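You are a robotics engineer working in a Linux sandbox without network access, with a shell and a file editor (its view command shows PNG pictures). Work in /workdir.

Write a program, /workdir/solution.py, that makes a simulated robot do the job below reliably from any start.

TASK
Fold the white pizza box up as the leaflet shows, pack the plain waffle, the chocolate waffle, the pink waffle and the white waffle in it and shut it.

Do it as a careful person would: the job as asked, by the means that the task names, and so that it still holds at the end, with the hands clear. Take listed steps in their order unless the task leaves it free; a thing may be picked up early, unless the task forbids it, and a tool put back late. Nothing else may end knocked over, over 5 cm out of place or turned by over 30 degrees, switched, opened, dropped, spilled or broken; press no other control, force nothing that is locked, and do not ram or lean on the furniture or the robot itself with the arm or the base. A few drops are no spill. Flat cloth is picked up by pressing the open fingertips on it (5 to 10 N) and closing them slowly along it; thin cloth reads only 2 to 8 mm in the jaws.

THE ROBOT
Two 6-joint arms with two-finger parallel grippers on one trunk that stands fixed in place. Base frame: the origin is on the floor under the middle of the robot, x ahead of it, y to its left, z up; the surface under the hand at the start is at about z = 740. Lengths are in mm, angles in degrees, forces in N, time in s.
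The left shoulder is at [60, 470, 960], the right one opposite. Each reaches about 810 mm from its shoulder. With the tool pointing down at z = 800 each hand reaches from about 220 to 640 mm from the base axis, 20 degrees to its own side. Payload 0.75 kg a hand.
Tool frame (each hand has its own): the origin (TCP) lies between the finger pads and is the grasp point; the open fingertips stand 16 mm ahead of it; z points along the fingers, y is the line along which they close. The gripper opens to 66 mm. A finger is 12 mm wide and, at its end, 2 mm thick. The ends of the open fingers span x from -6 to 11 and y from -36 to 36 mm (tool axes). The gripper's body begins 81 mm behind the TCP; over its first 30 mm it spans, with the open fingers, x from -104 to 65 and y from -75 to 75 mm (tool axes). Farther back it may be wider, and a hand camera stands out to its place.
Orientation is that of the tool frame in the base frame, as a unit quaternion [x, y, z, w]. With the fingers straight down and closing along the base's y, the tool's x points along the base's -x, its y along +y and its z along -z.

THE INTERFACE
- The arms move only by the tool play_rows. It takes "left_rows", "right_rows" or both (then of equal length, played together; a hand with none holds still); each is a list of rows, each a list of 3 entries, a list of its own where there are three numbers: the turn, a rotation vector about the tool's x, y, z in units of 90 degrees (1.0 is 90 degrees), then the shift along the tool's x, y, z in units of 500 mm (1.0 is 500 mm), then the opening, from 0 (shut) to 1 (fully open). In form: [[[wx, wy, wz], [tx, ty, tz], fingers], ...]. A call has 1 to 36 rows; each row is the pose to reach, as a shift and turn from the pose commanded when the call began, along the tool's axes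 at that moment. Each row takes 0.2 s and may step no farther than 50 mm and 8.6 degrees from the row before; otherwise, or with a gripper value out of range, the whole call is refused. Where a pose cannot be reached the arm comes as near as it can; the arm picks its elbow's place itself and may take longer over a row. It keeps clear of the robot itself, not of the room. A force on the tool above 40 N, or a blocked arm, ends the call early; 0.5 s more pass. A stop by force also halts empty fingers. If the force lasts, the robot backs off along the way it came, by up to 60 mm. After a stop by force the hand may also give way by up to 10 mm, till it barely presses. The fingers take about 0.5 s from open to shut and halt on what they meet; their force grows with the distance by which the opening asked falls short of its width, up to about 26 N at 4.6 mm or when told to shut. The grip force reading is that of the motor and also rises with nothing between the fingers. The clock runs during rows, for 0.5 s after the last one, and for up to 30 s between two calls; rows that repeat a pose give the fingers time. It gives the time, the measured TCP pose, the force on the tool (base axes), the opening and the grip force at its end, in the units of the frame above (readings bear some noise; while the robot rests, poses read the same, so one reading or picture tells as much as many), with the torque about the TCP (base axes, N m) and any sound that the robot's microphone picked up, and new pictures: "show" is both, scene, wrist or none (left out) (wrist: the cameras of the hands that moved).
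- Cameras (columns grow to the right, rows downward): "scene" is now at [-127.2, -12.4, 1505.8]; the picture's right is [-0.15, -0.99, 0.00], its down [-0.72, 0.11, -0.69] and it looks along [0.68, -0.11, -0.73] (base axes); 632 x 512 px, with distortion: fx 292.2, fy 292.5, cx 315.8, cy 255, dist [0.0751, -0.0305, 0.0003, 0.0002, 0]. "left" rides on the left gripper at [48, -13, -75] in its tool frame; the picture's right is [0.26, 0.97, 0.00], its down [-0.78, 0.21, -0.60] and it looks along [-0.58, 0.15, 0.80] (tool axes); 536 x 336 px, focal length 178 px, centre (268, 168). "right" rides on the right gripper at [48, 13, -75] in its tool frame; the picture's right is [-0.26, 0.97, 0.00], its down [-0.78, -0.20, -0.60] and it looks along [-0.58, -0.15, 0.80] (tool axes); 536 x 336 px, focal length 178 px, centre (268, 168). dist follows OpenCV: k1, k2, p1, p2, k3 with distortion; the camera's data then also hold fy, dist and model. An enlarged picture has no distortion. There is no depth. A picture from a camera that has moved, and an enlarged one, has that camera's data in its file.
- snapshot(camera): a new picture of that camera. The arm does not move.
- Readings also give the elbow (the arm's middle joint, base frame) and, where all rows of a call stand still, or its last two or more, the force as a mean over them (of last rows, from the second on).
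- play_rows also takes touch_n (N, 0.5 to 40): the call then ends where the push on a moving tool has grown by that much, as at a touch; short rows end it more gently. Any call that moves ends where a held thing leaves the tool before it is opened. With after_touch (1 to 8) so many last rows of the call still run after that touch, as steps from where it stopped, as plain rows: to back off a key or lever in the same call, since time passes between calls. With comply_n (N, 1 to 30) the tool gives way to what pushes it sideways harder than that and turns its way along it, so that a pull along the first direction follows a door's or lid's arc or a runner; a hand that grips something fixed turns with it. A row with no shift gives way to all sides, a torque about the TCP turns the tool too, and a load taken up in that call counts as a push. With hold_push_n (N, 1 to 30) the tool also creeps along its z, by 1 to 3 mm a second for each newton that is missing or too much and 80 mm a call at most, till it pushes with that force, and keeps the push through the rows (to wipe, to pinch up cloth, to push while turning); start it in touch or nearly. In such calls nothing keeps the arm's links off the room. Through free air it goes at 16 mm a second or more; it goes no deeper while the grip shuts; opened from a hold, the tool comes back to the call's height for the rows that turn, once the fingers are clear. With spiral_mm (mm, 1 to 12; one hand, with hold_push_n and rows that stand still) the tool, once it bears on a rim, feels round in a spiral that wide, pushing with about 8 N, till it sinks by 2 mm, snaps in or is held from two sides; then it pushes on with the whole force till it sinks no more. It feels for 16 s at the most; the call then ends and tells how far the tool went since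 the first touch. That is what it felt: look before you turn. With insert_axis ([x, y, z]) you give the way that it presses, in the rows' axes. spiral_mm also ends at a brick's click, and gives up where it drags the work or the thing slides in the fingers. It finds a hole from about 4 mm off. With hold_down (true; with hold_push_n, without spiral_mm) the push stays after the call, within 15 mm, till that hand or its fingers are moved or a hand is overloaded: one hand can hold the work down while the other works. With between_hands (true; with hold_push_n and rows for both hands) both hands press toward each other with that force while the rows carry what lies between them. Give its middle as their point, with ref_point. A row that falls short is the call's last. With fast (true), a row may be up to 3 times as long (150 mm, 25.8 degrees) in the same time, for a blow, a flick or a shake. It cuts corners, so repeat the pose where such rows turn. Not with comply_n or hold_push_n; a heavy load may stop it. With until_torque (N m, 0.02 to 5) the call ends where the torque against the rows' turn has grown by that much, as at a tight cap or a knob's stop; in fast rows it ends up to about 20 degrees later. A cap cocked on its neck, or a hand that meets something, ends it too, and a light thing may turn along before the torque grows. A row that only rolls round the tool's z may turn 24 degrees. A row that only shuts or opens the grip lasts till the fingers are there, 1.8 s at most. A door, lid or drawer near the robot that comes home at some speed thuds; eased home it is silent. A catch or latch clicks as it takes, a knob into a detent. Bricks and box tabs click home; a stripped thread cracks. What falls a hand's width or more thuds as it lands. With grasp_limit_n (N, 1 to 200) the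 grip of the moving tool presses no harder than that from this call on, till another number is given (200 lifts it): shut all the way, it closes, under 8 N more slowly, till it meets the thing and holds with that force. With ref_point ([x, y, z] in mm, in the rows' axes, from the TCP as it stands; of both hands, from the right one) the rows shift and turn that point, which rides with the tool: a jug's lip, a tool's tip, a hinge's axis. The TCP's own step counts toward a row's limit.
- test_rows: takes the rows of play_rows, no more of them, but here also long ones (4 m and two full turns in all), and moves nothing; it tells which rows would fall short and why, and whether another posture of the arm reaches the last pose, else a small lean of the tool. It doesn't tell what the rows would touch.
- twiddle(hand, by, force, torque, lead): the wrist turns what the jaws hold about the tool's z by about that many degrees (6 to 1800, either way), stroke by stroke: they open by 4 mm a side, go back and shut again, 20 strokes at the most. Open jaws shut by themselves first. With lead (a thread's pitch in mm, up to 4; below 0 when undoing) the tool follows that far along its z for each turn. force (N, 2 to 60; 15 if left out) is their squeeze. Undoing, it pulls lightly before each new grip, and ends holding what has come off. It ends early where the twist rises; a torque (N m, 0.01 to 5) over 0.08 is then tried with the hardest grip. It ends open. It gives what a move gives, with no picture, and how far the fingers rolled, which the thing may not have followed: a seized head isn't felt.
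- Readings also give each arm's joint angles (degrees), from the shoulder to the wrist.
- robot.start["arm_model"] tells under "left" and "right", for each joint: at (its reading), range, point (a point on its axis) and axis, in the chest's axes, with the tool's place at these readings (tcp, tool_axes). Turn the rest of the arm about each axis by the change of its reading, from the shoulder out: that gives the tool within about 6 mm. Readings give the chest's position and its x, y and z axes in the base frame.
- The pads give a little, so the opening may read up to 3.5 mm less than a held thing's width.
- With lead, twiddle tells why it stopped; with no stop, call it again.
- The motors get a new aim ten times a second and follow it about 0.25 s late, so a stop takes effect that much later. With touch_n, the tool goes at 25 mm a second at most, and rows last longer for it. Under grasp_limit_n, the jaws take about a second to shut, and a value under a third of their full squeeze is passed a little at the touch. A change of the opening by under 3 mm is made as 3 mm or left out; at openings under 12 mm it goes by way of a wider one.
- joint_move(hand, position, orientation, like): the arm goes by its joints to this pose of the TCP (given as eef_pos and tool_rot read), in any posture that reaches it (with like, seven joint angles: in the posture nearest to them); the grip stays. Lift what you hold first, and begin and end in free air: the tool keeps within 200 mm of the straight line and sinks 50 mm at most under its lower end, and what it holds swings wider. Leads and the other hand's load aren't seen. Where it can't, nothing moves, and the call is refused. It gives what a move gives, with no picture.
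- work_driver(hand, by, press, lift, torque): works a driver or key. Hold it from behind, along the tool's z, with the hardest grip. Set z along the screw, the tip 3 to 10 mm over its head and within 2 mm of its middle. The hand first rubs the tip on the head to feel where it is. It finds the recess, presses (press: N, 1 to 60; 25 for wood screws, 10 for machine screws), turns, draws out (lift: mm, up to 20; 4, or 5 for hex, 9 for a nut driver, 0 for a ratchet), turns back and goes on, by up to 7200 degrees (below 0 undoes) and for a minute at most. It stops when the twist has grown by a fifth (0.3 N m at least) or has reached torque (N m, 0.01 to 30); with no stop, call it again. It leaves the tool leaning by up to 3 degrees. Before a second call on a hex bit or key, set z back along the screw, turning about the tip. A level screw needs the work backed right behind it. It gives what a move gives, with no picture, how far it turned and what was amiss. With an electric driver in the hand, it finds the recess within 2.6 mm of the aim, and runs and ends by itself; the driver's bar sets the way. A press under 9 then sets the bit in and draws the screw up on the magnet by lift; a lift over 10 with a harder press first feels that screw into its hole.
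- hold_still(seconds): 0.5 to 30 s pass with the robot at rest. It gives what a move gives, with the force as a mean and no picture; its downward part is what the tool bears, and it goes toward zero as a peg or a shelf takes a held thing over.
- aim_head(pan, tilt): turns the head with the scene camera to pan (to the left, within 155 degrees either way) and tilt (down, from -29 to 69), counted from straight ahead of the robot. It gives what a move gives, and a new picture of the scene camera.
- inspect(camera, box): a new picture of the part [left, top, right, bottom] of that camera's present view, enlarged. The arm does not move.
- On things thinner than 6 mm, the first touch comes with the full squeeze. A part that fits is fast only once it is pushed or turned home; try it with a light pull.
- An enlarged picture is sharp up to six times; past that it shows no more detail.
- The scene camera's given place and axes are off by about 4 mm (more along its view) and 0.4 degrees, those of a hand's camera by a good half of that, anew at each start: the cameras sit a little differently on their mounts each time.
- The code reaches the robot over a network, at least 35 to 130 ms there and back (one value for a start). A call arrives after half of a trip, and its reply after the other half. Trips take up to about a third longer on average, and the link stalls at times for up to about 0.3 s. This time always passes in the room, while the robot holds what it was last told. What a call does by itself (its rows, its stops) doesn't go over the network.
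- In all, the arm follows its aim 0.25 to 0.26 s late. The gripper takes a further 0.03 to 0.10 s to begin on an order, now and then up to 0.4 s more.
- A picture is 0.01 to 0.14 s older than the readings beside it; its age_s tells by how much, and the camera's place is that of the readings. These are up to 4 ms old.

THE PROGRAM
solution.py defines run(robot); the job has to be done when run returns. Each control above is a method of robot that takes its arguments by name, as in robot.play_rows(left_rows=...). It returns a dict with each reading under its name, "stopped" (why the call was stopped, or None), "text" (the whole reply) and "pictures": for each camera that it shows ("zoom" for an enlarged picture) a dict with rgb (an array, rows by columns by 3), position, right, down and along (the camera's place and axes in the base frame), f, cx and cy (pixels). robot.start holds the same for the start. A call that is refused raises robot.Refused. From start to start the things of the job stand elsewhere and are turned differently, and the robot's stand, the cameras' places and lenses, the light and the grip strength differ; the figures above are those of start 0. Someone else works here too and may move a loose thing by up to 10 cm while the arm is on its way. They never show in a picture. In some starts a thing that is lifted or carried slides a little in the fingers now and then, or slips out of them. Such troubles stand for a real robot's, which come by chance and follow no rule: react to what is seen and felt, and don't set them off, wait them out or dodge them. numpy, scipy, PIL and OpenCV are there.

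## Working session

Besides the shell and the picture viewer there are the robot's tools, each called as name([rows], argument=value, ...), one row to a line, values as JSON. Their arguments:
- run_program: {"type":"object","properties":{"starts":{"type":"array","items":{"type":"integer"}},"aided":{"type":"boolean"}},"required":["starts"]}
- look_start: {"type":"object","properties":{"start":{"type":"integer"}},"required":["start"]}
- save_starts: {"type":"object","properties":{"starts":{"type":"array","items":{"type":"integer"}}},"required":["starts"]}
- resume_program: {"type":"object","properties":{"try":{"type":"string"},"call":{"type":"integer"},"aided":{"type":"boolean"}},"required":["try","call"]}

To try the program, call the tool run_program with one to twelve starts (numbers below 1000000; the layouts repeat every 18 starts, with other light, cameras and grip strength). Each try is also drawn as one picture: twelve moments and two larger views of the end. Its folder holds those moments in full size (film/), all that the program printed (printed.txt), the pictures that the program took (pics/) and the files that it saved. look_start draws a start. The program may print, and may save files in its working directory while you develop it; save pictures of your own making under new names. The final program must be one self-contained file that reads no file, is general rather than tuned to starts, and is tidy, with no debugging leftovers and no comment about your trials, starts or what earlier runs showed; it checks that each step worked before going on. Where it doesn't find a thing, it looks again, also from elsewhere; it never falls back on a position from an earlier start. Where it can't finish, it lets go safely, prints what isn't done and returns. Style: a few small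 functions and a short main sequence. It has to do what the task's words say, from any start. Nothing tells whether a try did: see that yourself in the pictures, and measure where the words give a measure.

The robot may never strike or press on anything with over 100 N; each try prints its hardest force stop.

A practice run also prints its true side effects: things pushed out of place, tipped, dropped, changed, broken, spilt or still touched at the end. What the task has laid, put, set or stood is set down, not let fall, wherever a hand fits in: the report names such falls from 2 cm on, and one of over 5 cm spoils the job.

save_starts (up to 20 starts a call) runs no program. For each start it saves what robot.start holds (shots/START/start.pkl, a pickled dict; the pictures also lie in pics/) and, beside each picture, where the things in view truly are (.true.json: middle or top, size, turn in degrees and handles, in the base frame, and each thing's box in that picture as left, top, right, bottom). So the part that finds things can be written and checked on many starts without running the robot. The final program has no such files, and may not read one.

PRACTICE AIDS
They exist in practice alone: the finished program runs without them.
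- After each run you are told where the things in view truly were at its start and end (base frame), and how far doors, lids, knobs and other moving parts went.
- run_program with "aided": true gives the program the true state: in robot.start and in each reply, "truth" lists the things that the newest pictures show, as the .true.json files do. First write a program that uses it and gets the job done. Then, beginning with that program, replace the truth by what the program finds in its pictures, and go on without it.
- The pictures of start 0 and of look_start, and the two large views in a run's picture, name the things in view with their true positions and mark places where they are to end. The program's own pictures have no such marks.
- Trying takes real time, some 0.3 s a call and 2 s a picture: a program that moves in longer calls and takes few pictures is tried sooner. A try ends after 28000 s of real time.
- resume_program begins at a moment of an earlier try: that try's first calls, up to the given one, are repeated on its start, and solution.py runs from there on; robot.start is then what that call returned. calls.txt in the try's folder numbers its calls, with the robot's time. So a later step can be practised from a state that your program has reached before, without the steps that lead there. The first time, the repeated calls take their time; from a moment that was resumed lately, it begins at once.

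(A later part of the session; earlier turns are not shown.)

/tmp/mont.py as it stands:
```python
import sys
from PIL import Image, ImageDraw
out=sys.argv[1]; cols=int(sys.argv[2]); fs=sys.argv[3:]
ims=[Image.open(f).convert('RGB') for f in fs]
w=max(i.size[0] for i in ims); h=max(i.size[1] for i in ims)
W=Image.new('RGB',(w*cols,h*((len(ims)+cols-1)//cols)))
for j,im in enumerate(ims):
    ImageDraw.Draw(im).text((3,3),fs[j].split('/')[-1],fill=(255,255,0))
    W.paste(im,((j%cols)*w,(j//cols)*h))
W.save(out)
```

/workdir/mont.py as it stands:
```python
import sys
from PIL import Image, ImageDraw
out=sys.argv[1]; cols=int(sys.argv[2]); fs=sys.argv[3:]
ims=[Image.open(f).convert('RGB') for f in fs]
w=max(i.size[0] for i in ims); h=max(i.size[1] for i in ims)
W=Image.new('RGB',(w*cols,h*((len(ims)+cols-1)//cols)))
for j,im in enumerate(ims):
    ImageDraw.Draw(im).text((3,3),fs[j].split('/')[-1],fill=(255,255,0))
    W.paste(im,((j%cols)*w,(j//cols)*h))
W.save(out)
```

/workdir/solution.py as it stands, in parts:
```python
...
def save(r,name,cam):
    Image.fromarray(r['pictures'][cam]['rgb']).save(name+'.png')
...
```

View /tmp/a.png

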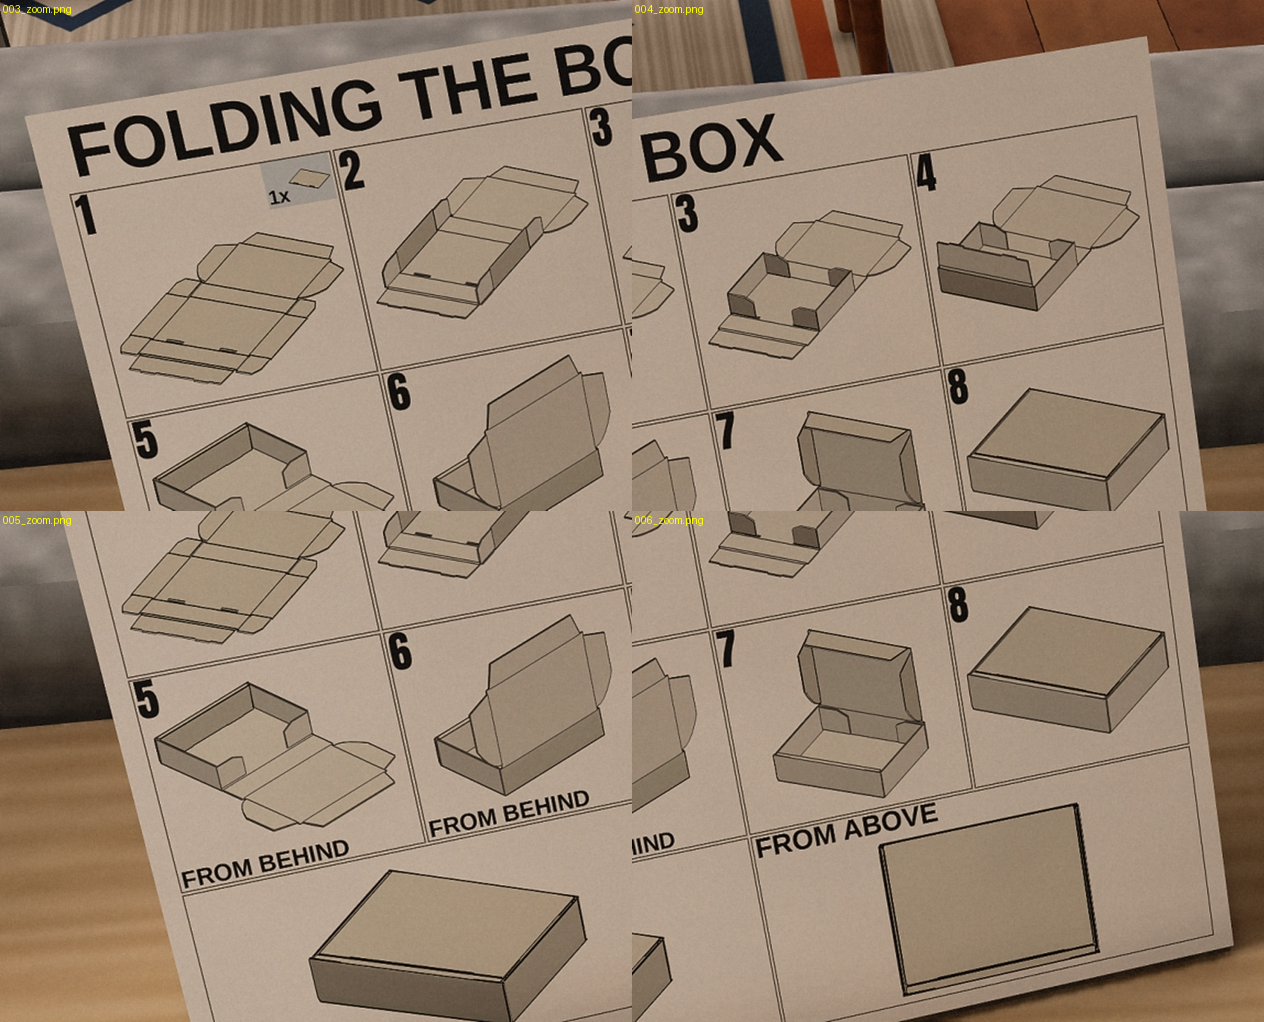

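View /tmp/b.png

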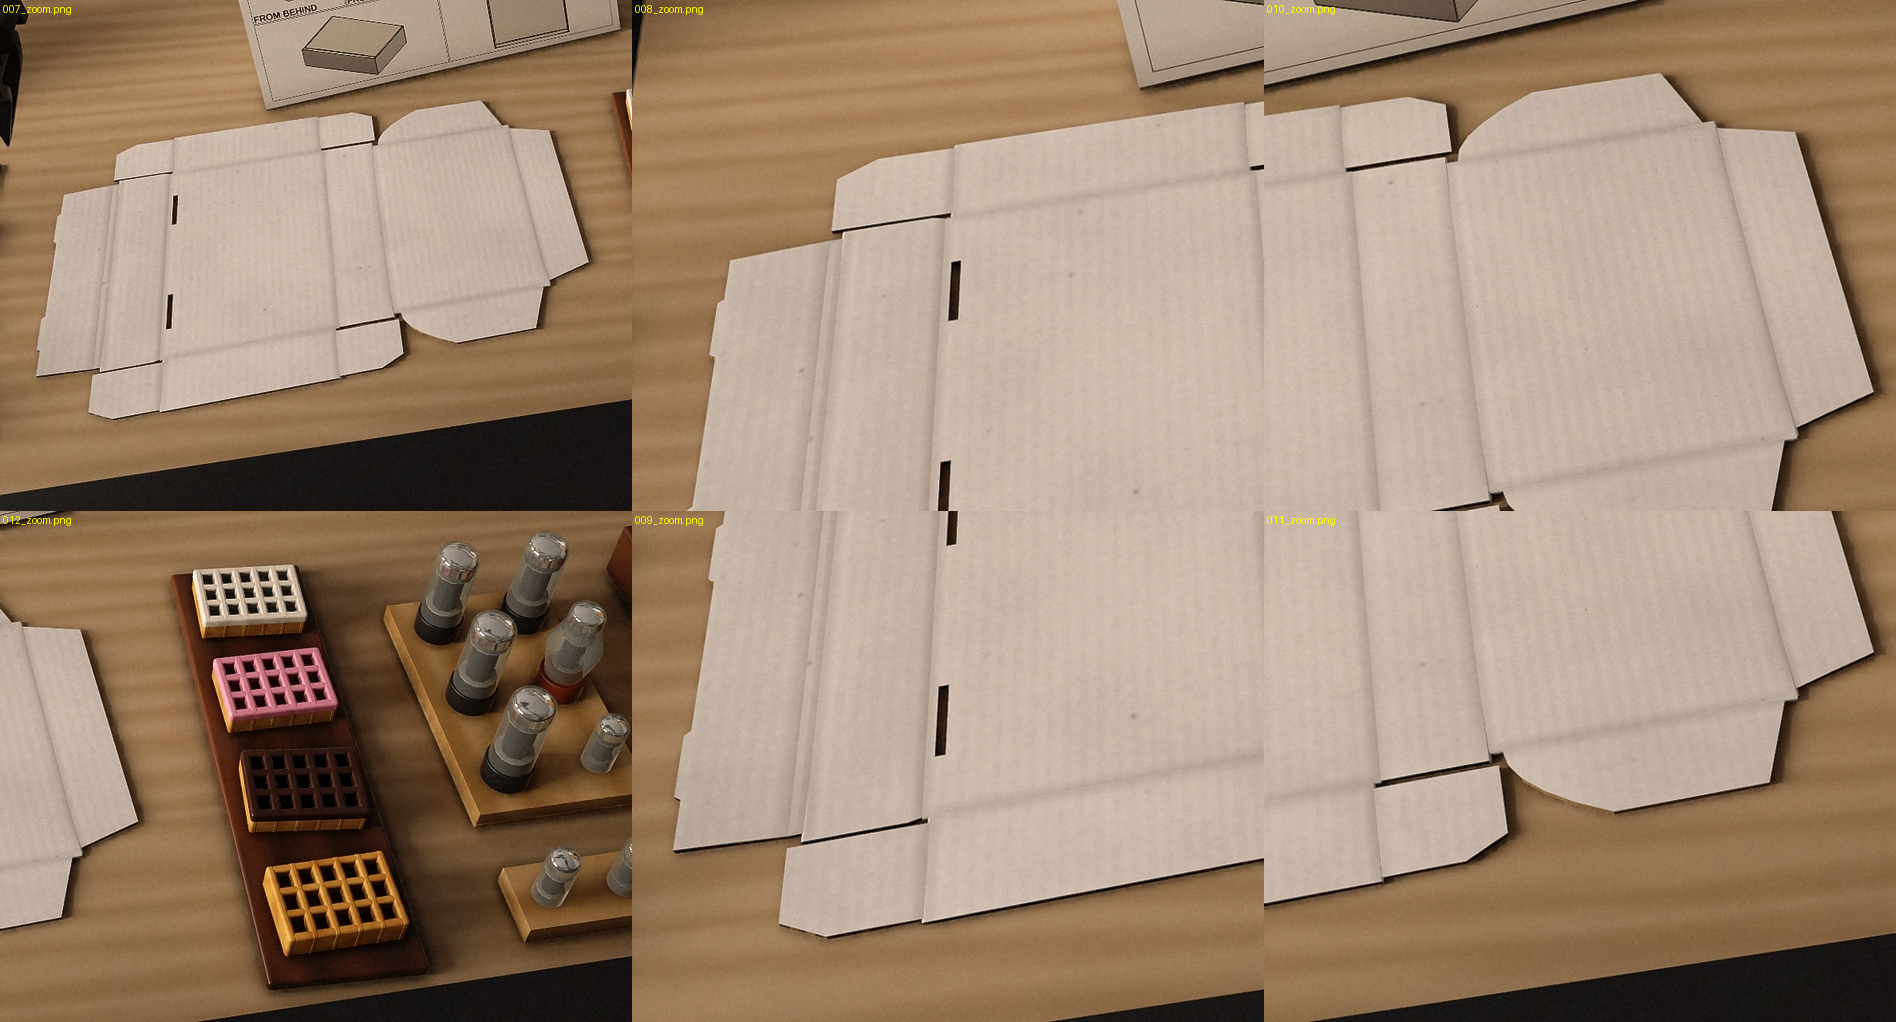

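```bash
cd /workdir; python3 - <<'E'
import json,glob,pickle
for i in range(18):
    T={}
    for c in ['scene','left','right']:
        for t in json.load(open(f'shots/{i}/pics/000_{c}.true.json'))['things']:
            T[t['name']]=t
    d=pickle.load(open(f'shots/{i}/start.pkl','rb'))
    b=T.get('white pizza box'); w=T.get('waffle board',{})
    print(i,b['centre'],b['size'],b['yaw'],'| board',w.get('centre'),w.get('yaw'),'|',[ (T[n+' waffle']['centre'],T[n+' waffle']['yaw']) for n in ['plain','white'] if n+' waffle' in T], d['chest position'], d['pictures']['scene']['position'],d['pictures']['scene']['f'])
    print('    ',[k[16:] for k in T if 'pizza' in k])
E
cat > rect.py <<'E'
import numpy as np, cv2, json
from PIL import Image
def load(p):
    c=json.load(open(p+'.json')); c['rgb']=np.array(Image.open(p+'.png').convert('RGB'))
    for k in ['position','right','down','along']: c[k]=np.array(c[k],float)
    return c
def proj(c,P):
    d=np.asarray(P,float)-c['position']; z=d@c['along']; x=d@c['right']/z; y=d@c['down']/z
    if 'dist' in c:
        k1,k2,p1,p2,k3=c['dist']; r2=x*x+y*y; s=1+k1*r2+k2*r2*r2+k3*r2**3
        x,y=x*s+2*p1*x*y+p2*(r2+2*x*x),y*s+p1*(r2+2*y*y)+2*p2*x*y
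    return np.stack([c['f']*x+c['cx'],c.get('fy',c['f'])*y+c['cy']],-1)
def rectify(c,o,ex,ey,u0,u1,v0,v1,s):
    U,V=np.meshgrid(np.arange(u0,u1,1/s),np.arange(v0,v1,1/s))
    P=np.array(o)+U[...,None]*np.array(ex)+V[...,None]*np.array(ey)
    m=proj(c,P).astype(np.float32)
    return cv2.remap(c['rgb'],m[...,0],m[...,1],cv2.INTER_CUBIC), (m[...,0]>1)&(m[...,1]>1)&(m[...,0]<c['rgb'].shape[1]-2)&(m[...,1]<c['rgb'].shape[0]-2)
E
python3 - <<'E'
import sys; sys.path.insert(0,'/workdir')
from rect import *
a=np.radians(3); ex=np.array([np.sin(a),-np.cos(a),0]); ey=-np.array([np.cos(a),np.sin(a),0])
s=3; out=None
for n in [7,8,10,9,11]:
    c=load(f'/workdir/runs/002_start0/pics/{n:03d}_zoom')
    im,m=rectify(c,[429,166,743],ex,ey,-220,370,-180,180,s)
    if out is None: out=im
    else: out[m]=im[m]
out=out.copy()
for u in range(-200,370,20):
    cv2.line(out,((u+220)*s,0),((u+220)*s,12),(0,0,255),1); cv2.putText(out,str(u),((u+220)*s-12,25),0,0.4,(0,0,255))
for v in range(-160,180,20):
    cv2.line(out,(0,(v+180)*s),(12,(v+180)*s),(0,0,255),1); cv2.putText(out,str(v),(14,(v+180)*s+4),0,0.4,(0,0,255))
Image.fromarray(out).save('/tmp/a.png')
E
```

```text
0 [429.0, 166.0, 741.0] [213.0, 158.0, 3.0] -177.0 | board [398.0, -267.0, 745.0] -93.0 | [([272.0, -261.0, 760.0], -90.0), ([524.0, -273.0, 760.0], -95.0)] [0.1, 0.1, 960.0] [-127.2  -12.4 1505.8] 292.2
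     ['', 'inside', 'right back ear', 'right side']
1 [396.0, 40.0, 741.0] [213.0, 158.0, 3.0] 22.0 | board None None | [([419.0, -281.0, 760.0], -82.0), ([671.0, -260.0, 760.0], -87.0)] [0.1, -0.0, 959.8] [-1.3480e+02  1.4000e+00  1.4939e+03] 262.6
     ['', 'inside', 'left side', 'left back ear', 'left front ear', 'back wall', 'front wall']
2 [434.0, 112.0, 741.0] [213.0, 158.0, 3.0] 168.0 | board None None | [([590.0, -260.0, 760.0], 96.0), ([339.0, -275.0, 760.0], 91.0)] [0.0, 0.0, 959.9] [-125.3   -8.8 1508.2] 270.2
     ['', 'inside', 'right side', 'right back ear', 'back wall', 'right front ear', 'right lid wing', 'front wall', 'lid', 'wall top']
3 [423.0, 181.0, 741.0] [213.0, 158.0, 3.0] 170.0 | board [474.0, -267.0, 745.0] 86.0 | [([600.0, -275.0, 760.0], 89.0), ([348.0, -259.0, 760.0], 84.0)] [0.1, 0.0, 960.0] [-141.3    2.3 1487. ] 273.4
     ['', 'inside', 'right back ear', 'right lid wing', 'lid flap', 'back wall']
4 [395.0, 137.0, 741.0] [213.0, 158.0, 3.0] 174.0 | board [453.0, -291.0, 745.0] -89.0 | [([327.0, -293.0, 760.0], -86.0), ([579.0, -289.0, 760.0], -91.0)] [0.1, -0.1, 959.9] [-122.6   -2.1 1504.5] 274.4
     ['', 'inside', 'back wall', 'right back ear', 'right side', 'lid flap', 'lid', 'right lid wing']
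5 [429.0, 78.0, 741.0] [213.0, 158.0, 3.0] 167.0 | board None None | [([567.0, -317.0, 760.0], 101.0), ([318.0, -352.0, 760.0], 96.0)] [0.0, -0.0, 960.0] [-137.1  -25.  1496.4] 250.6
     ['', 'inside', 'right back ear', 'right side', 'right lid wing', 'back wall', 'lid']
6 [438.0, 133.0, 741.0] [213.0, 158.0, 3.0] 164.0 | board None None | [([657.0, -323.0, 760.0], 82.0), ([410.0, -274.0, 760.0], 77.0)] [-0.2, 0.1, 959.9] [-128.1   -9.9 1503.9] 317.8
     ['', 'inside', 'back wall', 'right back ear', 'lid', 'right lid wing', 'right side', 'left back ear', 'lid flap']
7 [455.0, 11.0, 741.0] [213.0, 158.0, 3.0] -16.0 | board [433.0, -303.0, 745.0] -109.0 | [([314.0, -262.0, 760.0], -106.0), ([553.0, -344.0, 760.0], -111.0)] [0.1, 0.0, 959.9] [-129.7   -3.3 1500.5] 318.9
     ['', 'inside', 'left side', 'left front ear', 'left back ear', 'front wall']
8 [436.0, 107.0, 741.0] [213.0, 158.0, 3.0] 166.0 | board [447.0, -308.0, 745.0] -87.0 | [([321.0, -315.0, 760.0], -84.0), ([573.0, -301.0, 760.0], -89.0)] [-0.0, -0.0, 960.2] [-1.307e+02 -6.000e-01  1.499e+03] 303.8
     ['', 'inside', 'right back ear', 'right side', 'lid flap', 'right lid wing', 'back wall']
9 [465.0, 90.0, 741.0] [213.0, 158.0, 3.0] -179.0 | board None None | [([400.0, -301.0, 760.0], -83.0), ([651.0, -284.0, 760.0], -88.0)] [0.1, 0.0, 959.8] [-124.9  -19.2 1512.2] 259.9
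     ['', 'inside', 'right side', 'right back ear', 'right front ear', 'back wall', 'right lid wing', 'front wall']
10 [384.0, 179.0, 741.0] [213.0, 158.0, 3.0] 175.0 | board None None | [([435.0, -284.0, 760.0], -82.0), ([686.0, -262.0, 760.0], -87.0)] [-0.1, -0.0, 960.0] [-137.4    4.5 1490.2] 262.7
     ['', 'inside', 'back wall', 'right back ear', 'right side', 'lid', 'right lid wing', 'left back ear', 'front wall']
11 [401.0, 162.0, 741.0] [213.0, 158.0, 3.0] 159.0 | board None None | [([327.0, -236.0, 760.0], -87.0), ([579.0, -238.0, 760.0], -92.0)] [0.1, 0.0, 960.0] [-129.3  -22.4 1506. ] 249.0
     ['', 'inside', 'back wall', 'lid', 'left lid wing', 'left back ear', 'right lid wing', 'right back ear', 'lid flap', 'left side', 'right side']
12 [431.0, 150.0, 741.0] [213.0, 158.0, 3.0] 150.0 | board [505.0, -273.0, 745.0] 87.0 | [([631.0, -280.0, 760.0], 90.0), ([379.0, -265.0, 760.0], 85.0)] [0.2, 0.1, 959.9] [-126.6  -12.5 1506.7] 258.5
     ['', 'inside']
13 [462.0, 124.0, 741.0] [213.0, 158.0, 3.0] 141.0 | board [490.0, -277.0, 745.0] 93.0 | [([616.0, -270.0, 760.0], 96.0), ([364.0, -284.0, 760.0], 91.0)] [0.1, -0.1, 960.0] [-136.1   -6.2 1492.6] 310.6
     ['', 'inside', 'back wall', 'lid', 'right back ear', 'right lid wing', 'right side']
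14 [383.0, 198.0, 741.0] [213.0, 158.0, 3.0] -173.0 | board None None | [([764.0, -263.0, 760.0], 96.0), ([512.0, -277.0, 760.0], 91.0)] [0.1, 0.1, 960.0] [-129.    11.1 1502.6] 301.4
     ['', 'inside', 'back wall', 'right back ear', 'left back ear', 'right side', 'left side', 'lid', 'front wall', 'wall top', 'right lid wing']
15 [444.0, 21.0, 741.0] [213.0, 158.0, 3.0] -24.0 | board None None | [([582.0, -276.0, 760.0], 94.0), ([330.0, -280.0, 760.0], 89.0)] [-0.0, -0.0, 959.9] [-129.8   -3.9 1500.5] 250.1
     ['', 'inside']
16 [408.0, 100.0, 741.0] [213.0, 158.0, 3.0] 178.0 | board [472.0, -318.0, 745.0] -95.0 | [([346.0, -306.0, 760.0], -92.0), ([597.0, -330.0, 760.0], -97.0)] [0.0, -0.1, 959.9] [-140.5   -4.7 1487.8] 308.8
     ['', 'inside', 'back wall', 'right back ear', 'right side']
17 [476.0, 105.0, 741.0] [213.0, 158.0, 3.0] -179.0 | board [459.0, -325.0, 745.0] -88.0 | [([333.0, -330.0, 760.0], -85.0), ([585.0, -320.0, 760.0], -90.0)] [-0.0, -0.1, 960.0] [-142.3  -14.1 1487.4] 265.9
     ['', 'inside', 'right back ear']
```

View /tmp/a.png

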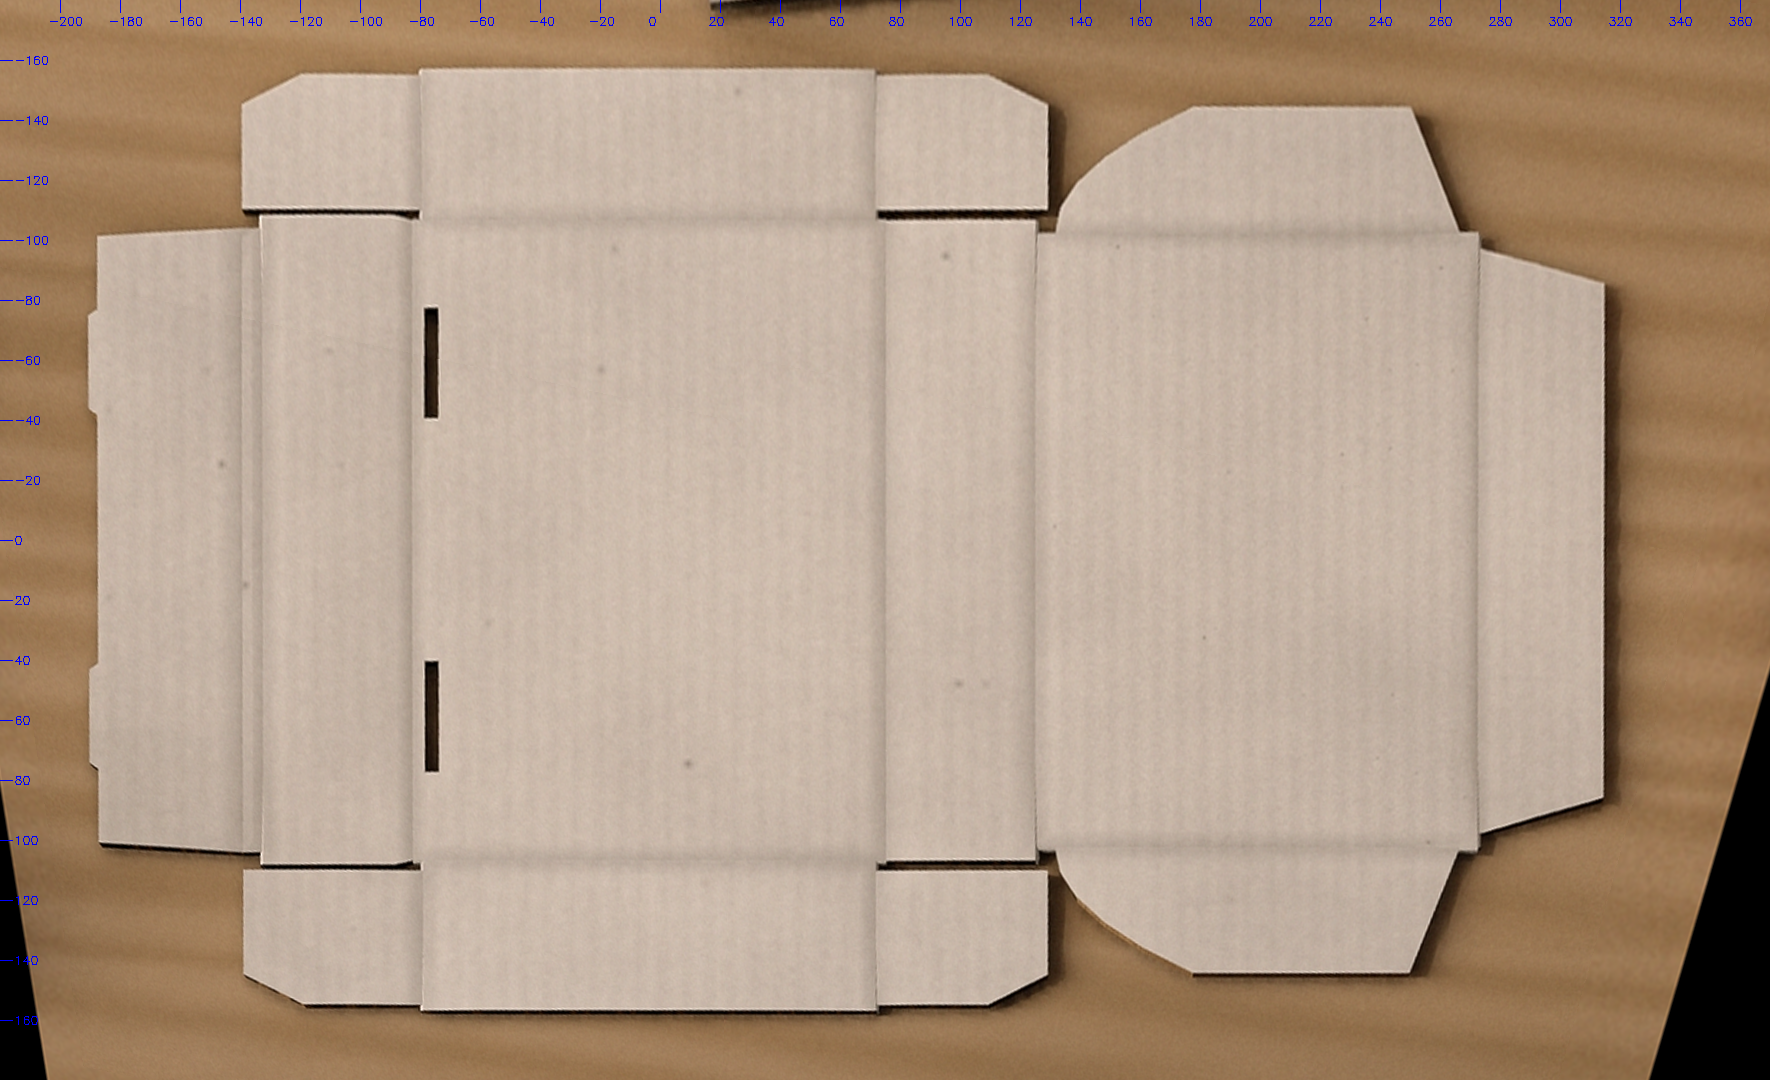

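```bash
cd /workdir; python3 - <<'E'
import json,glob,pickle,numpy as np,collections
D=collections.defaultdict(list); other=collections.defaultdict(list)
for i in range(18):
    T={}
    for c in ['scene','left','right']:
        for t in json.load(open(f'shots/{i}/pics/000_{c}.true.json'))['things']:
            T[t['name']]=t
            if 'pizza' not in t['name'] and 'waffle' not in t['name']: other[t['name']].append((i,t.get('centre'),t.get('size')))
    b=T['white pizza box']; a=np.radians(b['yaw']); R=np.array([[np.cos(a),-np.sin(a),0],[np.sin(a),np.cos(a),0],[0,0,1]]); o=np.array(b['centre']); o[2]=740
    for k,t in T.items():
        if 'pizza' in k and 'pivot' in t:
            D[k].append((R.T@(t['centre']-o),R.T@(t['pivot']-o),R.T@t['axis'],t['shut_open'],R.T@(t['handles'][0]-o) if 'handles' in t else np.zeros(3)))
        if 'inside' in k: D[k].append((R.T@(t['top']-o),))
np.set_printoptions(precision=2,suppress=True)
for k,v in D.items():
    print(k,len(v),[np.mean([x[j] for x in v],0) for j in range(len(v[0]))])
for k,v in other.items(): print(k,v[:4])
E
```

```text
white pizza box inside 18 [array([-0.03,  1.81,  3.  ])]
white pizza box right back ear 14 [array([131.71, 103.59,   1.  ]), array([132.56,  75.57,   1.  ]), array([ 1., -0.,  0.]), array([90.,  0.]), array([127.5 , 125.12,   1.  ])]
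white pizza box right side 12 [array([131.64,   0.  ,   1.  ]), array([106.5 ,  -0.04,   1.  ]), array([-0., -1.,  0.]), array([90.,  0.]), array([0., 0., 0.])]
white pizza box left side 4 [array([-131.99,    0.04,    1.  ]), array([-106.3 ,    0.18,    1.  ]), array([0., 1., 0.]), array([90.,  0.]), array([0., 0., 0.])]
white pizza box left back ear 6 [array([-131.73,  103.62,    1.  ]), array([-132.32,   75.84,    1.  ]), array([1., 0., 0.]), array([90.,  0.]), array([-121.52,  125.16,    1.  ])]
white pizza box left front ear 2 [array([-132.45, -104.21,    1.  ]), array([-132.5 ,  -75.07,    1.  ]), array([-1.,  0.,  0.]), array([90.,  0.]), array([-122.24, -126.91,    1.  ])]
white pizza box back wall 13 [array([  0.12, 104.35,   1.  ]), array([ 0.03, 79.15,  1.  ]), array([ 1., -0.,  0.]), array([90.,  0.]), array([0., 0., 0.])]
white pizza box front wall 6 [array([   0.13, -104.26,    1.  ]), array([ -0.14, -79.16,   1.  ]), array([-1.,  0.,  0.]), array([90.,  0.]), array([0., 0., 0.])]
white pizza box right front ear 2 [array([ 131.44, -105.11,    1.  ]), array([132.1, -75.7,   1. ]), array([-1.,  0.,  0.]), array([90.,  0.]), array([ 127.02, -127.78,    1.  ])]
white pizza box right lid wing 11 [array([121.34, 206.51,   1.  ]), array([102.31, 203.53,   1.  ]), array([-0., -1.,  0.]), array([90.,  0.]), array([136.15, 218.19,   1.  ])]
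white pizza box lid 8 [array([ -0.43, 203.5 ,   1.  ]), array([ -0.18, 129.36,   1.  ]), array([1., 0., 0.]), array([90.,  0.]), array([0., 0., 0.])]
white pizza box wall top 2 [array([   0.21, -132.87,    1.  ]), array([   0.52, -128.82,    1.  ]), array([-1.,  0.,  0.]), array([90.,  0.]), array([0., 0., 0.])]
white pizza box lid flap 5 [array([ -0.2 , 298.02,   1.  ]), array([ -0.18, 277.19,   1.  ]), array([ 1., -0.,  0.]), array([90.,  0.]), array([  0.14, 311.31,   1.  ])]
white pizza box left lid wing 1 [array([-121.92,  205.99,    1.  ]), array([-102.46,  202.75,    1.  ]), array([-0.01,  1.  ,  0.  ]), array([90.,  0.]), array([-136.99,  217.34,    1.  ])]
power valve [(0, [415.0, -403.0, 792.0], [32.0, 32.0, 94.0]), (0, [480.0, -403.0, 792.0], [32.0, 32.0, 94.0]), (0, [350.0, -403.0, 792.0], [32.0, 32.0, 94.0]), (0, [480.0, -468.0, 792.0], [32.0, 32.0, 94.0])]
rectifier valve [(0, [415.0, -468.0, 792.0], [37.0, 37.0, 94.0]), (0, [415.0, -468.0, 792.0], [37.0, 37.0, 94.0]), (0, [415.0, -468.0, 792.0], [37.0, 37.0, 94.0]), (3, [465.0, -468.0, 792.0], [37.0, 37.0, 94.0])]
valve block [(0, [415.0, -435.0, 748.0], [120.0, 186.0, 16.0]), (0, [415.0, -435.0, 748.0], [120.0, 186.0, 16.0]), (0, [415.0, -435.0, 748.0], [120.0, 186.0, 16.0]), (12, [465.0, -435.0, 748.0], [120.0, 186.0, 16.0])]
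small valve [(0, [350.0, -468.0, 778.0], [20.0, 20.0, 57.0]), (0, [350.0, -468.0, 778.0], [20.0, 20.0, 57.0]), (0, [350.0, -468.0, 778.0], [20.0, 20.0, 57.0]), (1, [310.0, -395.0, 778.0], [20.0, 20.0, 57.0])]
amplifier chassis [(14, [465.0, -715.0, 796.0], [314.0, 224.0, 112.0]), (14, [465.0, -715.0, 796.0], [314.0, 224.0, 112.0]), (14, [465.0, -715.0, 796.0], [314.0, 224.0, 112.0])]
```

```bash
cd /workdir
cat > solution.py <<'E'
import numpy as np
from scipy.spatial.transform import Rotation as Rot
def proj(c,P):
    d=np.asarray(P,float)-c['position']; z=d@c['along']; x=d@c['right']/z; y=d@c['down']/z
    k1,k2,p1,p2,k3=c['dist']; r2=x*x+y*y; s=1+k1*r2+k2*r2*r2
    return np.array([c['f']*x*s+c['cx'],c['fy']*y*s+c['cy']])
def run(robot):
    cam=robot.start['pictures']['scene']
    def look(p,h):
        u,v=proj(cam,p); return robot.inspect(camera='scene',box=[int(u-h*1.23),int(v-h),int(u+h*1.23),int(v+h)])
    R0=Rot.from_quat([0,1,0,0])
    r=robot.start
    for name,R,p in [('a',R0,[338,100,990]),('b',Rot.from_euler('z',-90,degrees=True)*R0,[338,100,990]),('c',Rot.from_euler('zx',[0,-90],degrees=True)*R0,[300,-50,1050]),('d',Rot.from_euler('zx',[-90,-90],degrees=True)*R0,[300,-50,1050])]:
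        try:
            r=robot.joint_move(hand='left',position=p,orientation=R.as_quat().tolist())
        except robot.Refused as e:
            print(name,e); continue
        print(name,r['text'][:420])
        look(np.array(p)+R.apply([0,0,-70]),70)
        look(np.array(p)+R.apply([0,0,-30]),35)
    r=robot.play_rows(left_rows=[[[0,0,0],[0,0,0],0]],show='both')
    print(r['text'][:400]); print(r.keys()); print(r['truth'])
    look(np.array(p)+R.apply([0,0,-30]),35)
E
```

```text
(no output)
```

run_program(starts=[0], aided=true)

```text
start 0: the program ran to its end; ended at 10 s after 14 calls; force stops 0; side effects: none; picture: runs/003_start0/film.png
truly, at the start (base frame, mm): white pizza box middle [429.0, 166.0, 741.0], turned -177.0 degrees; plain waffle middle [272.0, -261.0, 760.0], turned -90.0 degrees; white pizza box inside top [429.0, 165.0, 743.0], turned -177.0 degrees; chocolate waffle middle [356.0, -265.0, 760.0], turned -97.0 degrees; pink waffle middle [440.0, -269.0, 760.0], turned -91.0 degrees; white waffle middle [524.0, -273.0, 760.0], turned -95.0 degrees; power valve middle [415.0, -403.0, 792.0], turned -90.0 degrees; power valve middle [480.0, -403.0, 792.0], turned -90.0 degrees; power valve middle [350.0, -403.0, 792.0], turned -90.0 degrees; waffle board middle [398.0, -267.0, 745.0], turned -93.0 degrees; rectifier valve middle [415.0, -468.0, 792.0], turned -90.0 degrees; power valve middle [480.0, -468.0, 792.0], turned -90.0 degrees; white pizza box right back ear middle [303.0, 56.0, 741.0], turned to 0.0 degrees (shut 90.0, open 0.0); valve block middle [415.0, -435.0, 748.0], turned -90.0 degrees; white pizza box right side middle [298.0, 160.0, 741.0], turned to 0.0 degrees (shut 90.0, open 0.0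); small valve middle [350.0, -468.0, 778.0], turned -90.0 degrees
truly, at the end (base frame, mm): white pizza box middle [429.0, 166.0, 741.0], turned -177.0 degrees; plain waffle middle [272.0, -261.0, 760.0], turned -90.0 degrees; white pizza box inside top [429.0, 165.0, 743.0], turned -177.0 degrees; chocolate waffle middle [356.0, -265.0, 760.0], turned -97.0 degrees; pink waffle middle [440.0, -269.0, 760.0], turned -91.0 degrees; white waffle middle [524.0, -273.0, 760.0], turned -95.0 degrees; power valve middle [415.0, -403.0, 792.0], turned -90.0 degrees; power valve middle [480.0, -403.0, 792.0], turned -90.0 degrees; power valve middle [350.0, -403.0, 792.0], turned -90.0 degrees; waffle board middle [398.0, -267.0, 745.0], turned -93.0 degrees; rectifier valve middle [415.0, -468.0, 792.0], turned -90.0 degrees; power valve middle [480.0, -468.0, 792.0], turned -90.0 degrees; valve block middle [415.0, -435.0, 748.0], turned -90.0 degrees; small valve middle [350.0, -468.0, 778.0], turned -90.0 degrees; small valve middle [260.0, -395.0, 778.0], turned -90.0 degrees; white pizza box right lid wing middle [319.0, -46.0, 741.0], turned to 0.0 degrees (shut 90.0, open 0.0)
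truly, parts that move: white pizza box right back ear turns from 90 (shut) to 0 (open) degrees: 0 at the start, 0 to 0 on the way, 0 at the end; white pizza box right side turns from 90 (shut) to 0 (open) degrees: 0 at the start, 0 to 0 on the way, 0 at the end; white pizza box back wall turns from 90 (shut) to 0 (open) degrees: -0 at the start, -0 to -0 on the way, -0 at the end; white pizza box right lid wing turns from 90 (shut) to 0 (open) degrees: 0 at the start, 0 to 0 on the way, 0 at the end
ight_joint angles', 'right_elbow', "left joints allow a turn about the tool's z of", 'chest position', 'chest axes', 'head pan, tilt', 'truth', 'pictures'])
[{'name': 'white pizza box', 'centre': [429.0, 166.0, 741.0], 'size': [213.0, 158.0, 3.0], 'yaw': -177.0, 'tilt': 0, 'foot_top_z': [740.0, 743.0]}, {'name': 'plain waffle', 'centre': [272.0, -261.0, 760.0], 'size': [76.0, 52.0, 21.0], 'yaw': -90.0, 'tilt': 0, 'foot_top_z': [750.0, 771.0]}, {'name': 'white pizza box inside', 'top': [429.0, 165.0, 743.0], 'size': [186.0, 121.0], 'yaw': -177.0}, {'name': 'chocolate waffle', 'centre': [356.0, -265.0, 760.0], 'size': [76.0, 52.0, 21.0], 'yaw': -97.0, 'tilt': 0, 'foot_top_z': [750.0, 771.0]}, {'name': 'pink waffle', 'centre': [440.0, -269.0, 760.0], 'size': [76.0, 52.0, 21.0], 'yaw': -91.0, 'tilt': 0, 'foot_top_z': [750.0, 771.0]}, {'name': 'white waffle', 'centre': [524.0, -273.0, 760.0], 'size': [76.0, 52.0, 21.0], 'yaw': -95.0, 'tilt': 0, 'foot_top_z': [750.0, 771.0]}, {'name': 'power valve', 'centre': [415.0, -403.0, 792.0], 'size': [32.0, 32.0, 94.0], 'yaw': -90.0, 'tilt': 0, 'foot_top_z': [745.0, 839.0]}, {'name': 'power valve', 'centre': [480.0, -403.0, 792.0], 'size': [32.0, 32.0, 94.0], 'yaw': -90.0, 'tilt': 0, 'foot_top_z': [745.0, 839.0]}, {'name': 'power valve', 'centre':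 [350.0, -403.0, 792.0], 'size': [32.0, 32.0, 94.0], 'yaw': -90.0, 'tilt': 0, 'foot_top_z': [745.0, 839.0]}, {'name': 'waffle board', 'centre': [398.0, -267.0, 745.0], 'size': [100.0, 340.0, 10.0], 'yaw': -93.0, 'tilt': 0, 'foot_top_z': [740.0, 750.0]}, {'name': 'rectifier valve', 'centre': [415.0, -468.0, 792.0], 'size': [37.0, 37.0, 94.0], 'yaw': -90.0, 'tilt': 0, 'foot_top_z': [745.0, 839.0]}, {'name': 'power valve', 'centre': [480.0, -468.0, 792.0], 'size': [32.0, 32.0, 94.0], 'yaw': -90.0, 'tilt': 0, 'foot_top_z': [745.0, 839.0]}, {'name': 'valve block', 'centre': [415.0, -435.0, 748.0], 'size': [120.0, 186.0, 16.0], 'yaw': -90.0, 'tilt': 0, 'foot_top_z': [740.0, 756.0]}, {'name': 'small valve', 'centre': [350.0, -468.0, 778.0], 'size': [20.0, 20.0, 57.0], 'yaw': -90.0, 'tilt': 0, 'foot_top_z': [749.0, 806.0]}, {'name': 'small valve', 'centre': [260.0, -395.0, 778.0], 'size': [20.0, 20.0, 57.0], 'yaw': -90.0, 'tilt': 0, 'foot_top_z': [749.0, 806.0]}, {'name': 'white pizza box right lid wing', 'centre': [319.0, -46.0, 741.0], 'handles': [[304.0, -58.0, 741.0]], 'moves': 'turns', 'axis': [-0.05, 1.0, 0.0], 'pivot': [338.0, -42.0, 741.0], 'now': 0.0, 'shut_open': [90.0, 0.0]}]
```

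```bash
cd /workdir/runs/003_start0; grep -E "^[a-d] |left_eef|left_tool|left_joint|left_grip" printed.txt | cut -c1-200; ls pics | grep png | tr '\n' ' '; cd pics; python3 /tmp/mont.py /tmp/a.png 3 $(ls *zoom.png)
```

```text
a t: 0.8
left_eef_pos: [337.5, 101.0, 986.5]
left_tool_rot: [0.002, 1.0, 0.007, -0.004]
left_gripper_width: 66.1
left_joint angles: [53.1, 21.8, 0.0, 74.0, 0.0, 85.1, 52.8]
b t: 2.9
left_eef_pos: [337.8, 100.7, 984.9]
left_tool_rot: [0.706, 0.708, 0.003, -0.006]
left_gripper_width: 66.1
left_joint angles: [53.1, 21.8, 0.0, 74.3, -0.2, 84.7, -36.8]
c t: 6.4
left_eef_pos: [301.1, -51.7, 1031.1]
left_tool_rot: [-0.007, 0.717, -0.697, -0.009]
left_gripper_width: 66.1
left_joint angles: [53.1, 21.2, 0.0, 106.0, 127.0, 49.3, -49.3]
d t: 8.5
left_eef_pos: [301.8, -51.5, 1031.1]
left_tool_rot: [0.501, 0.515, -0.498, 0.486]
left_gripper_width: 66.1
left_joint angles: [53.1, 21.1, 0.0, 106.1, 127.5, 49.0, -139.4]
left_eef_pos: [301.7, -51.4, 1031.2]
left_tool_rot: [0.502, 0.513, -0.497, 0.488]
left_gripper_width: 0.0
left_joint angles: [53.1, 21.1, 0.0, 106.1, 127.5, 49.0, -139.7]
dict_keys(['stopped', 'text', 't', 'left_eef_pos', 'left_tool_rot', 'left_ft_force', 'left_mean force', 'left_ft_torque', 'left_gripper_width', 'left_finger_force', 'left_joint angles', 'left_elbow', 
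000_left.png 000_right.png 000_scene.png 002_zoom.png 003_zoom.png 005_zoom.png 006_zoom.png 009_zoom.png 010_zoom.png 012_zoom.png 013_zoom.png 014_left.png 014_scene.png 015_zoom.png 
```

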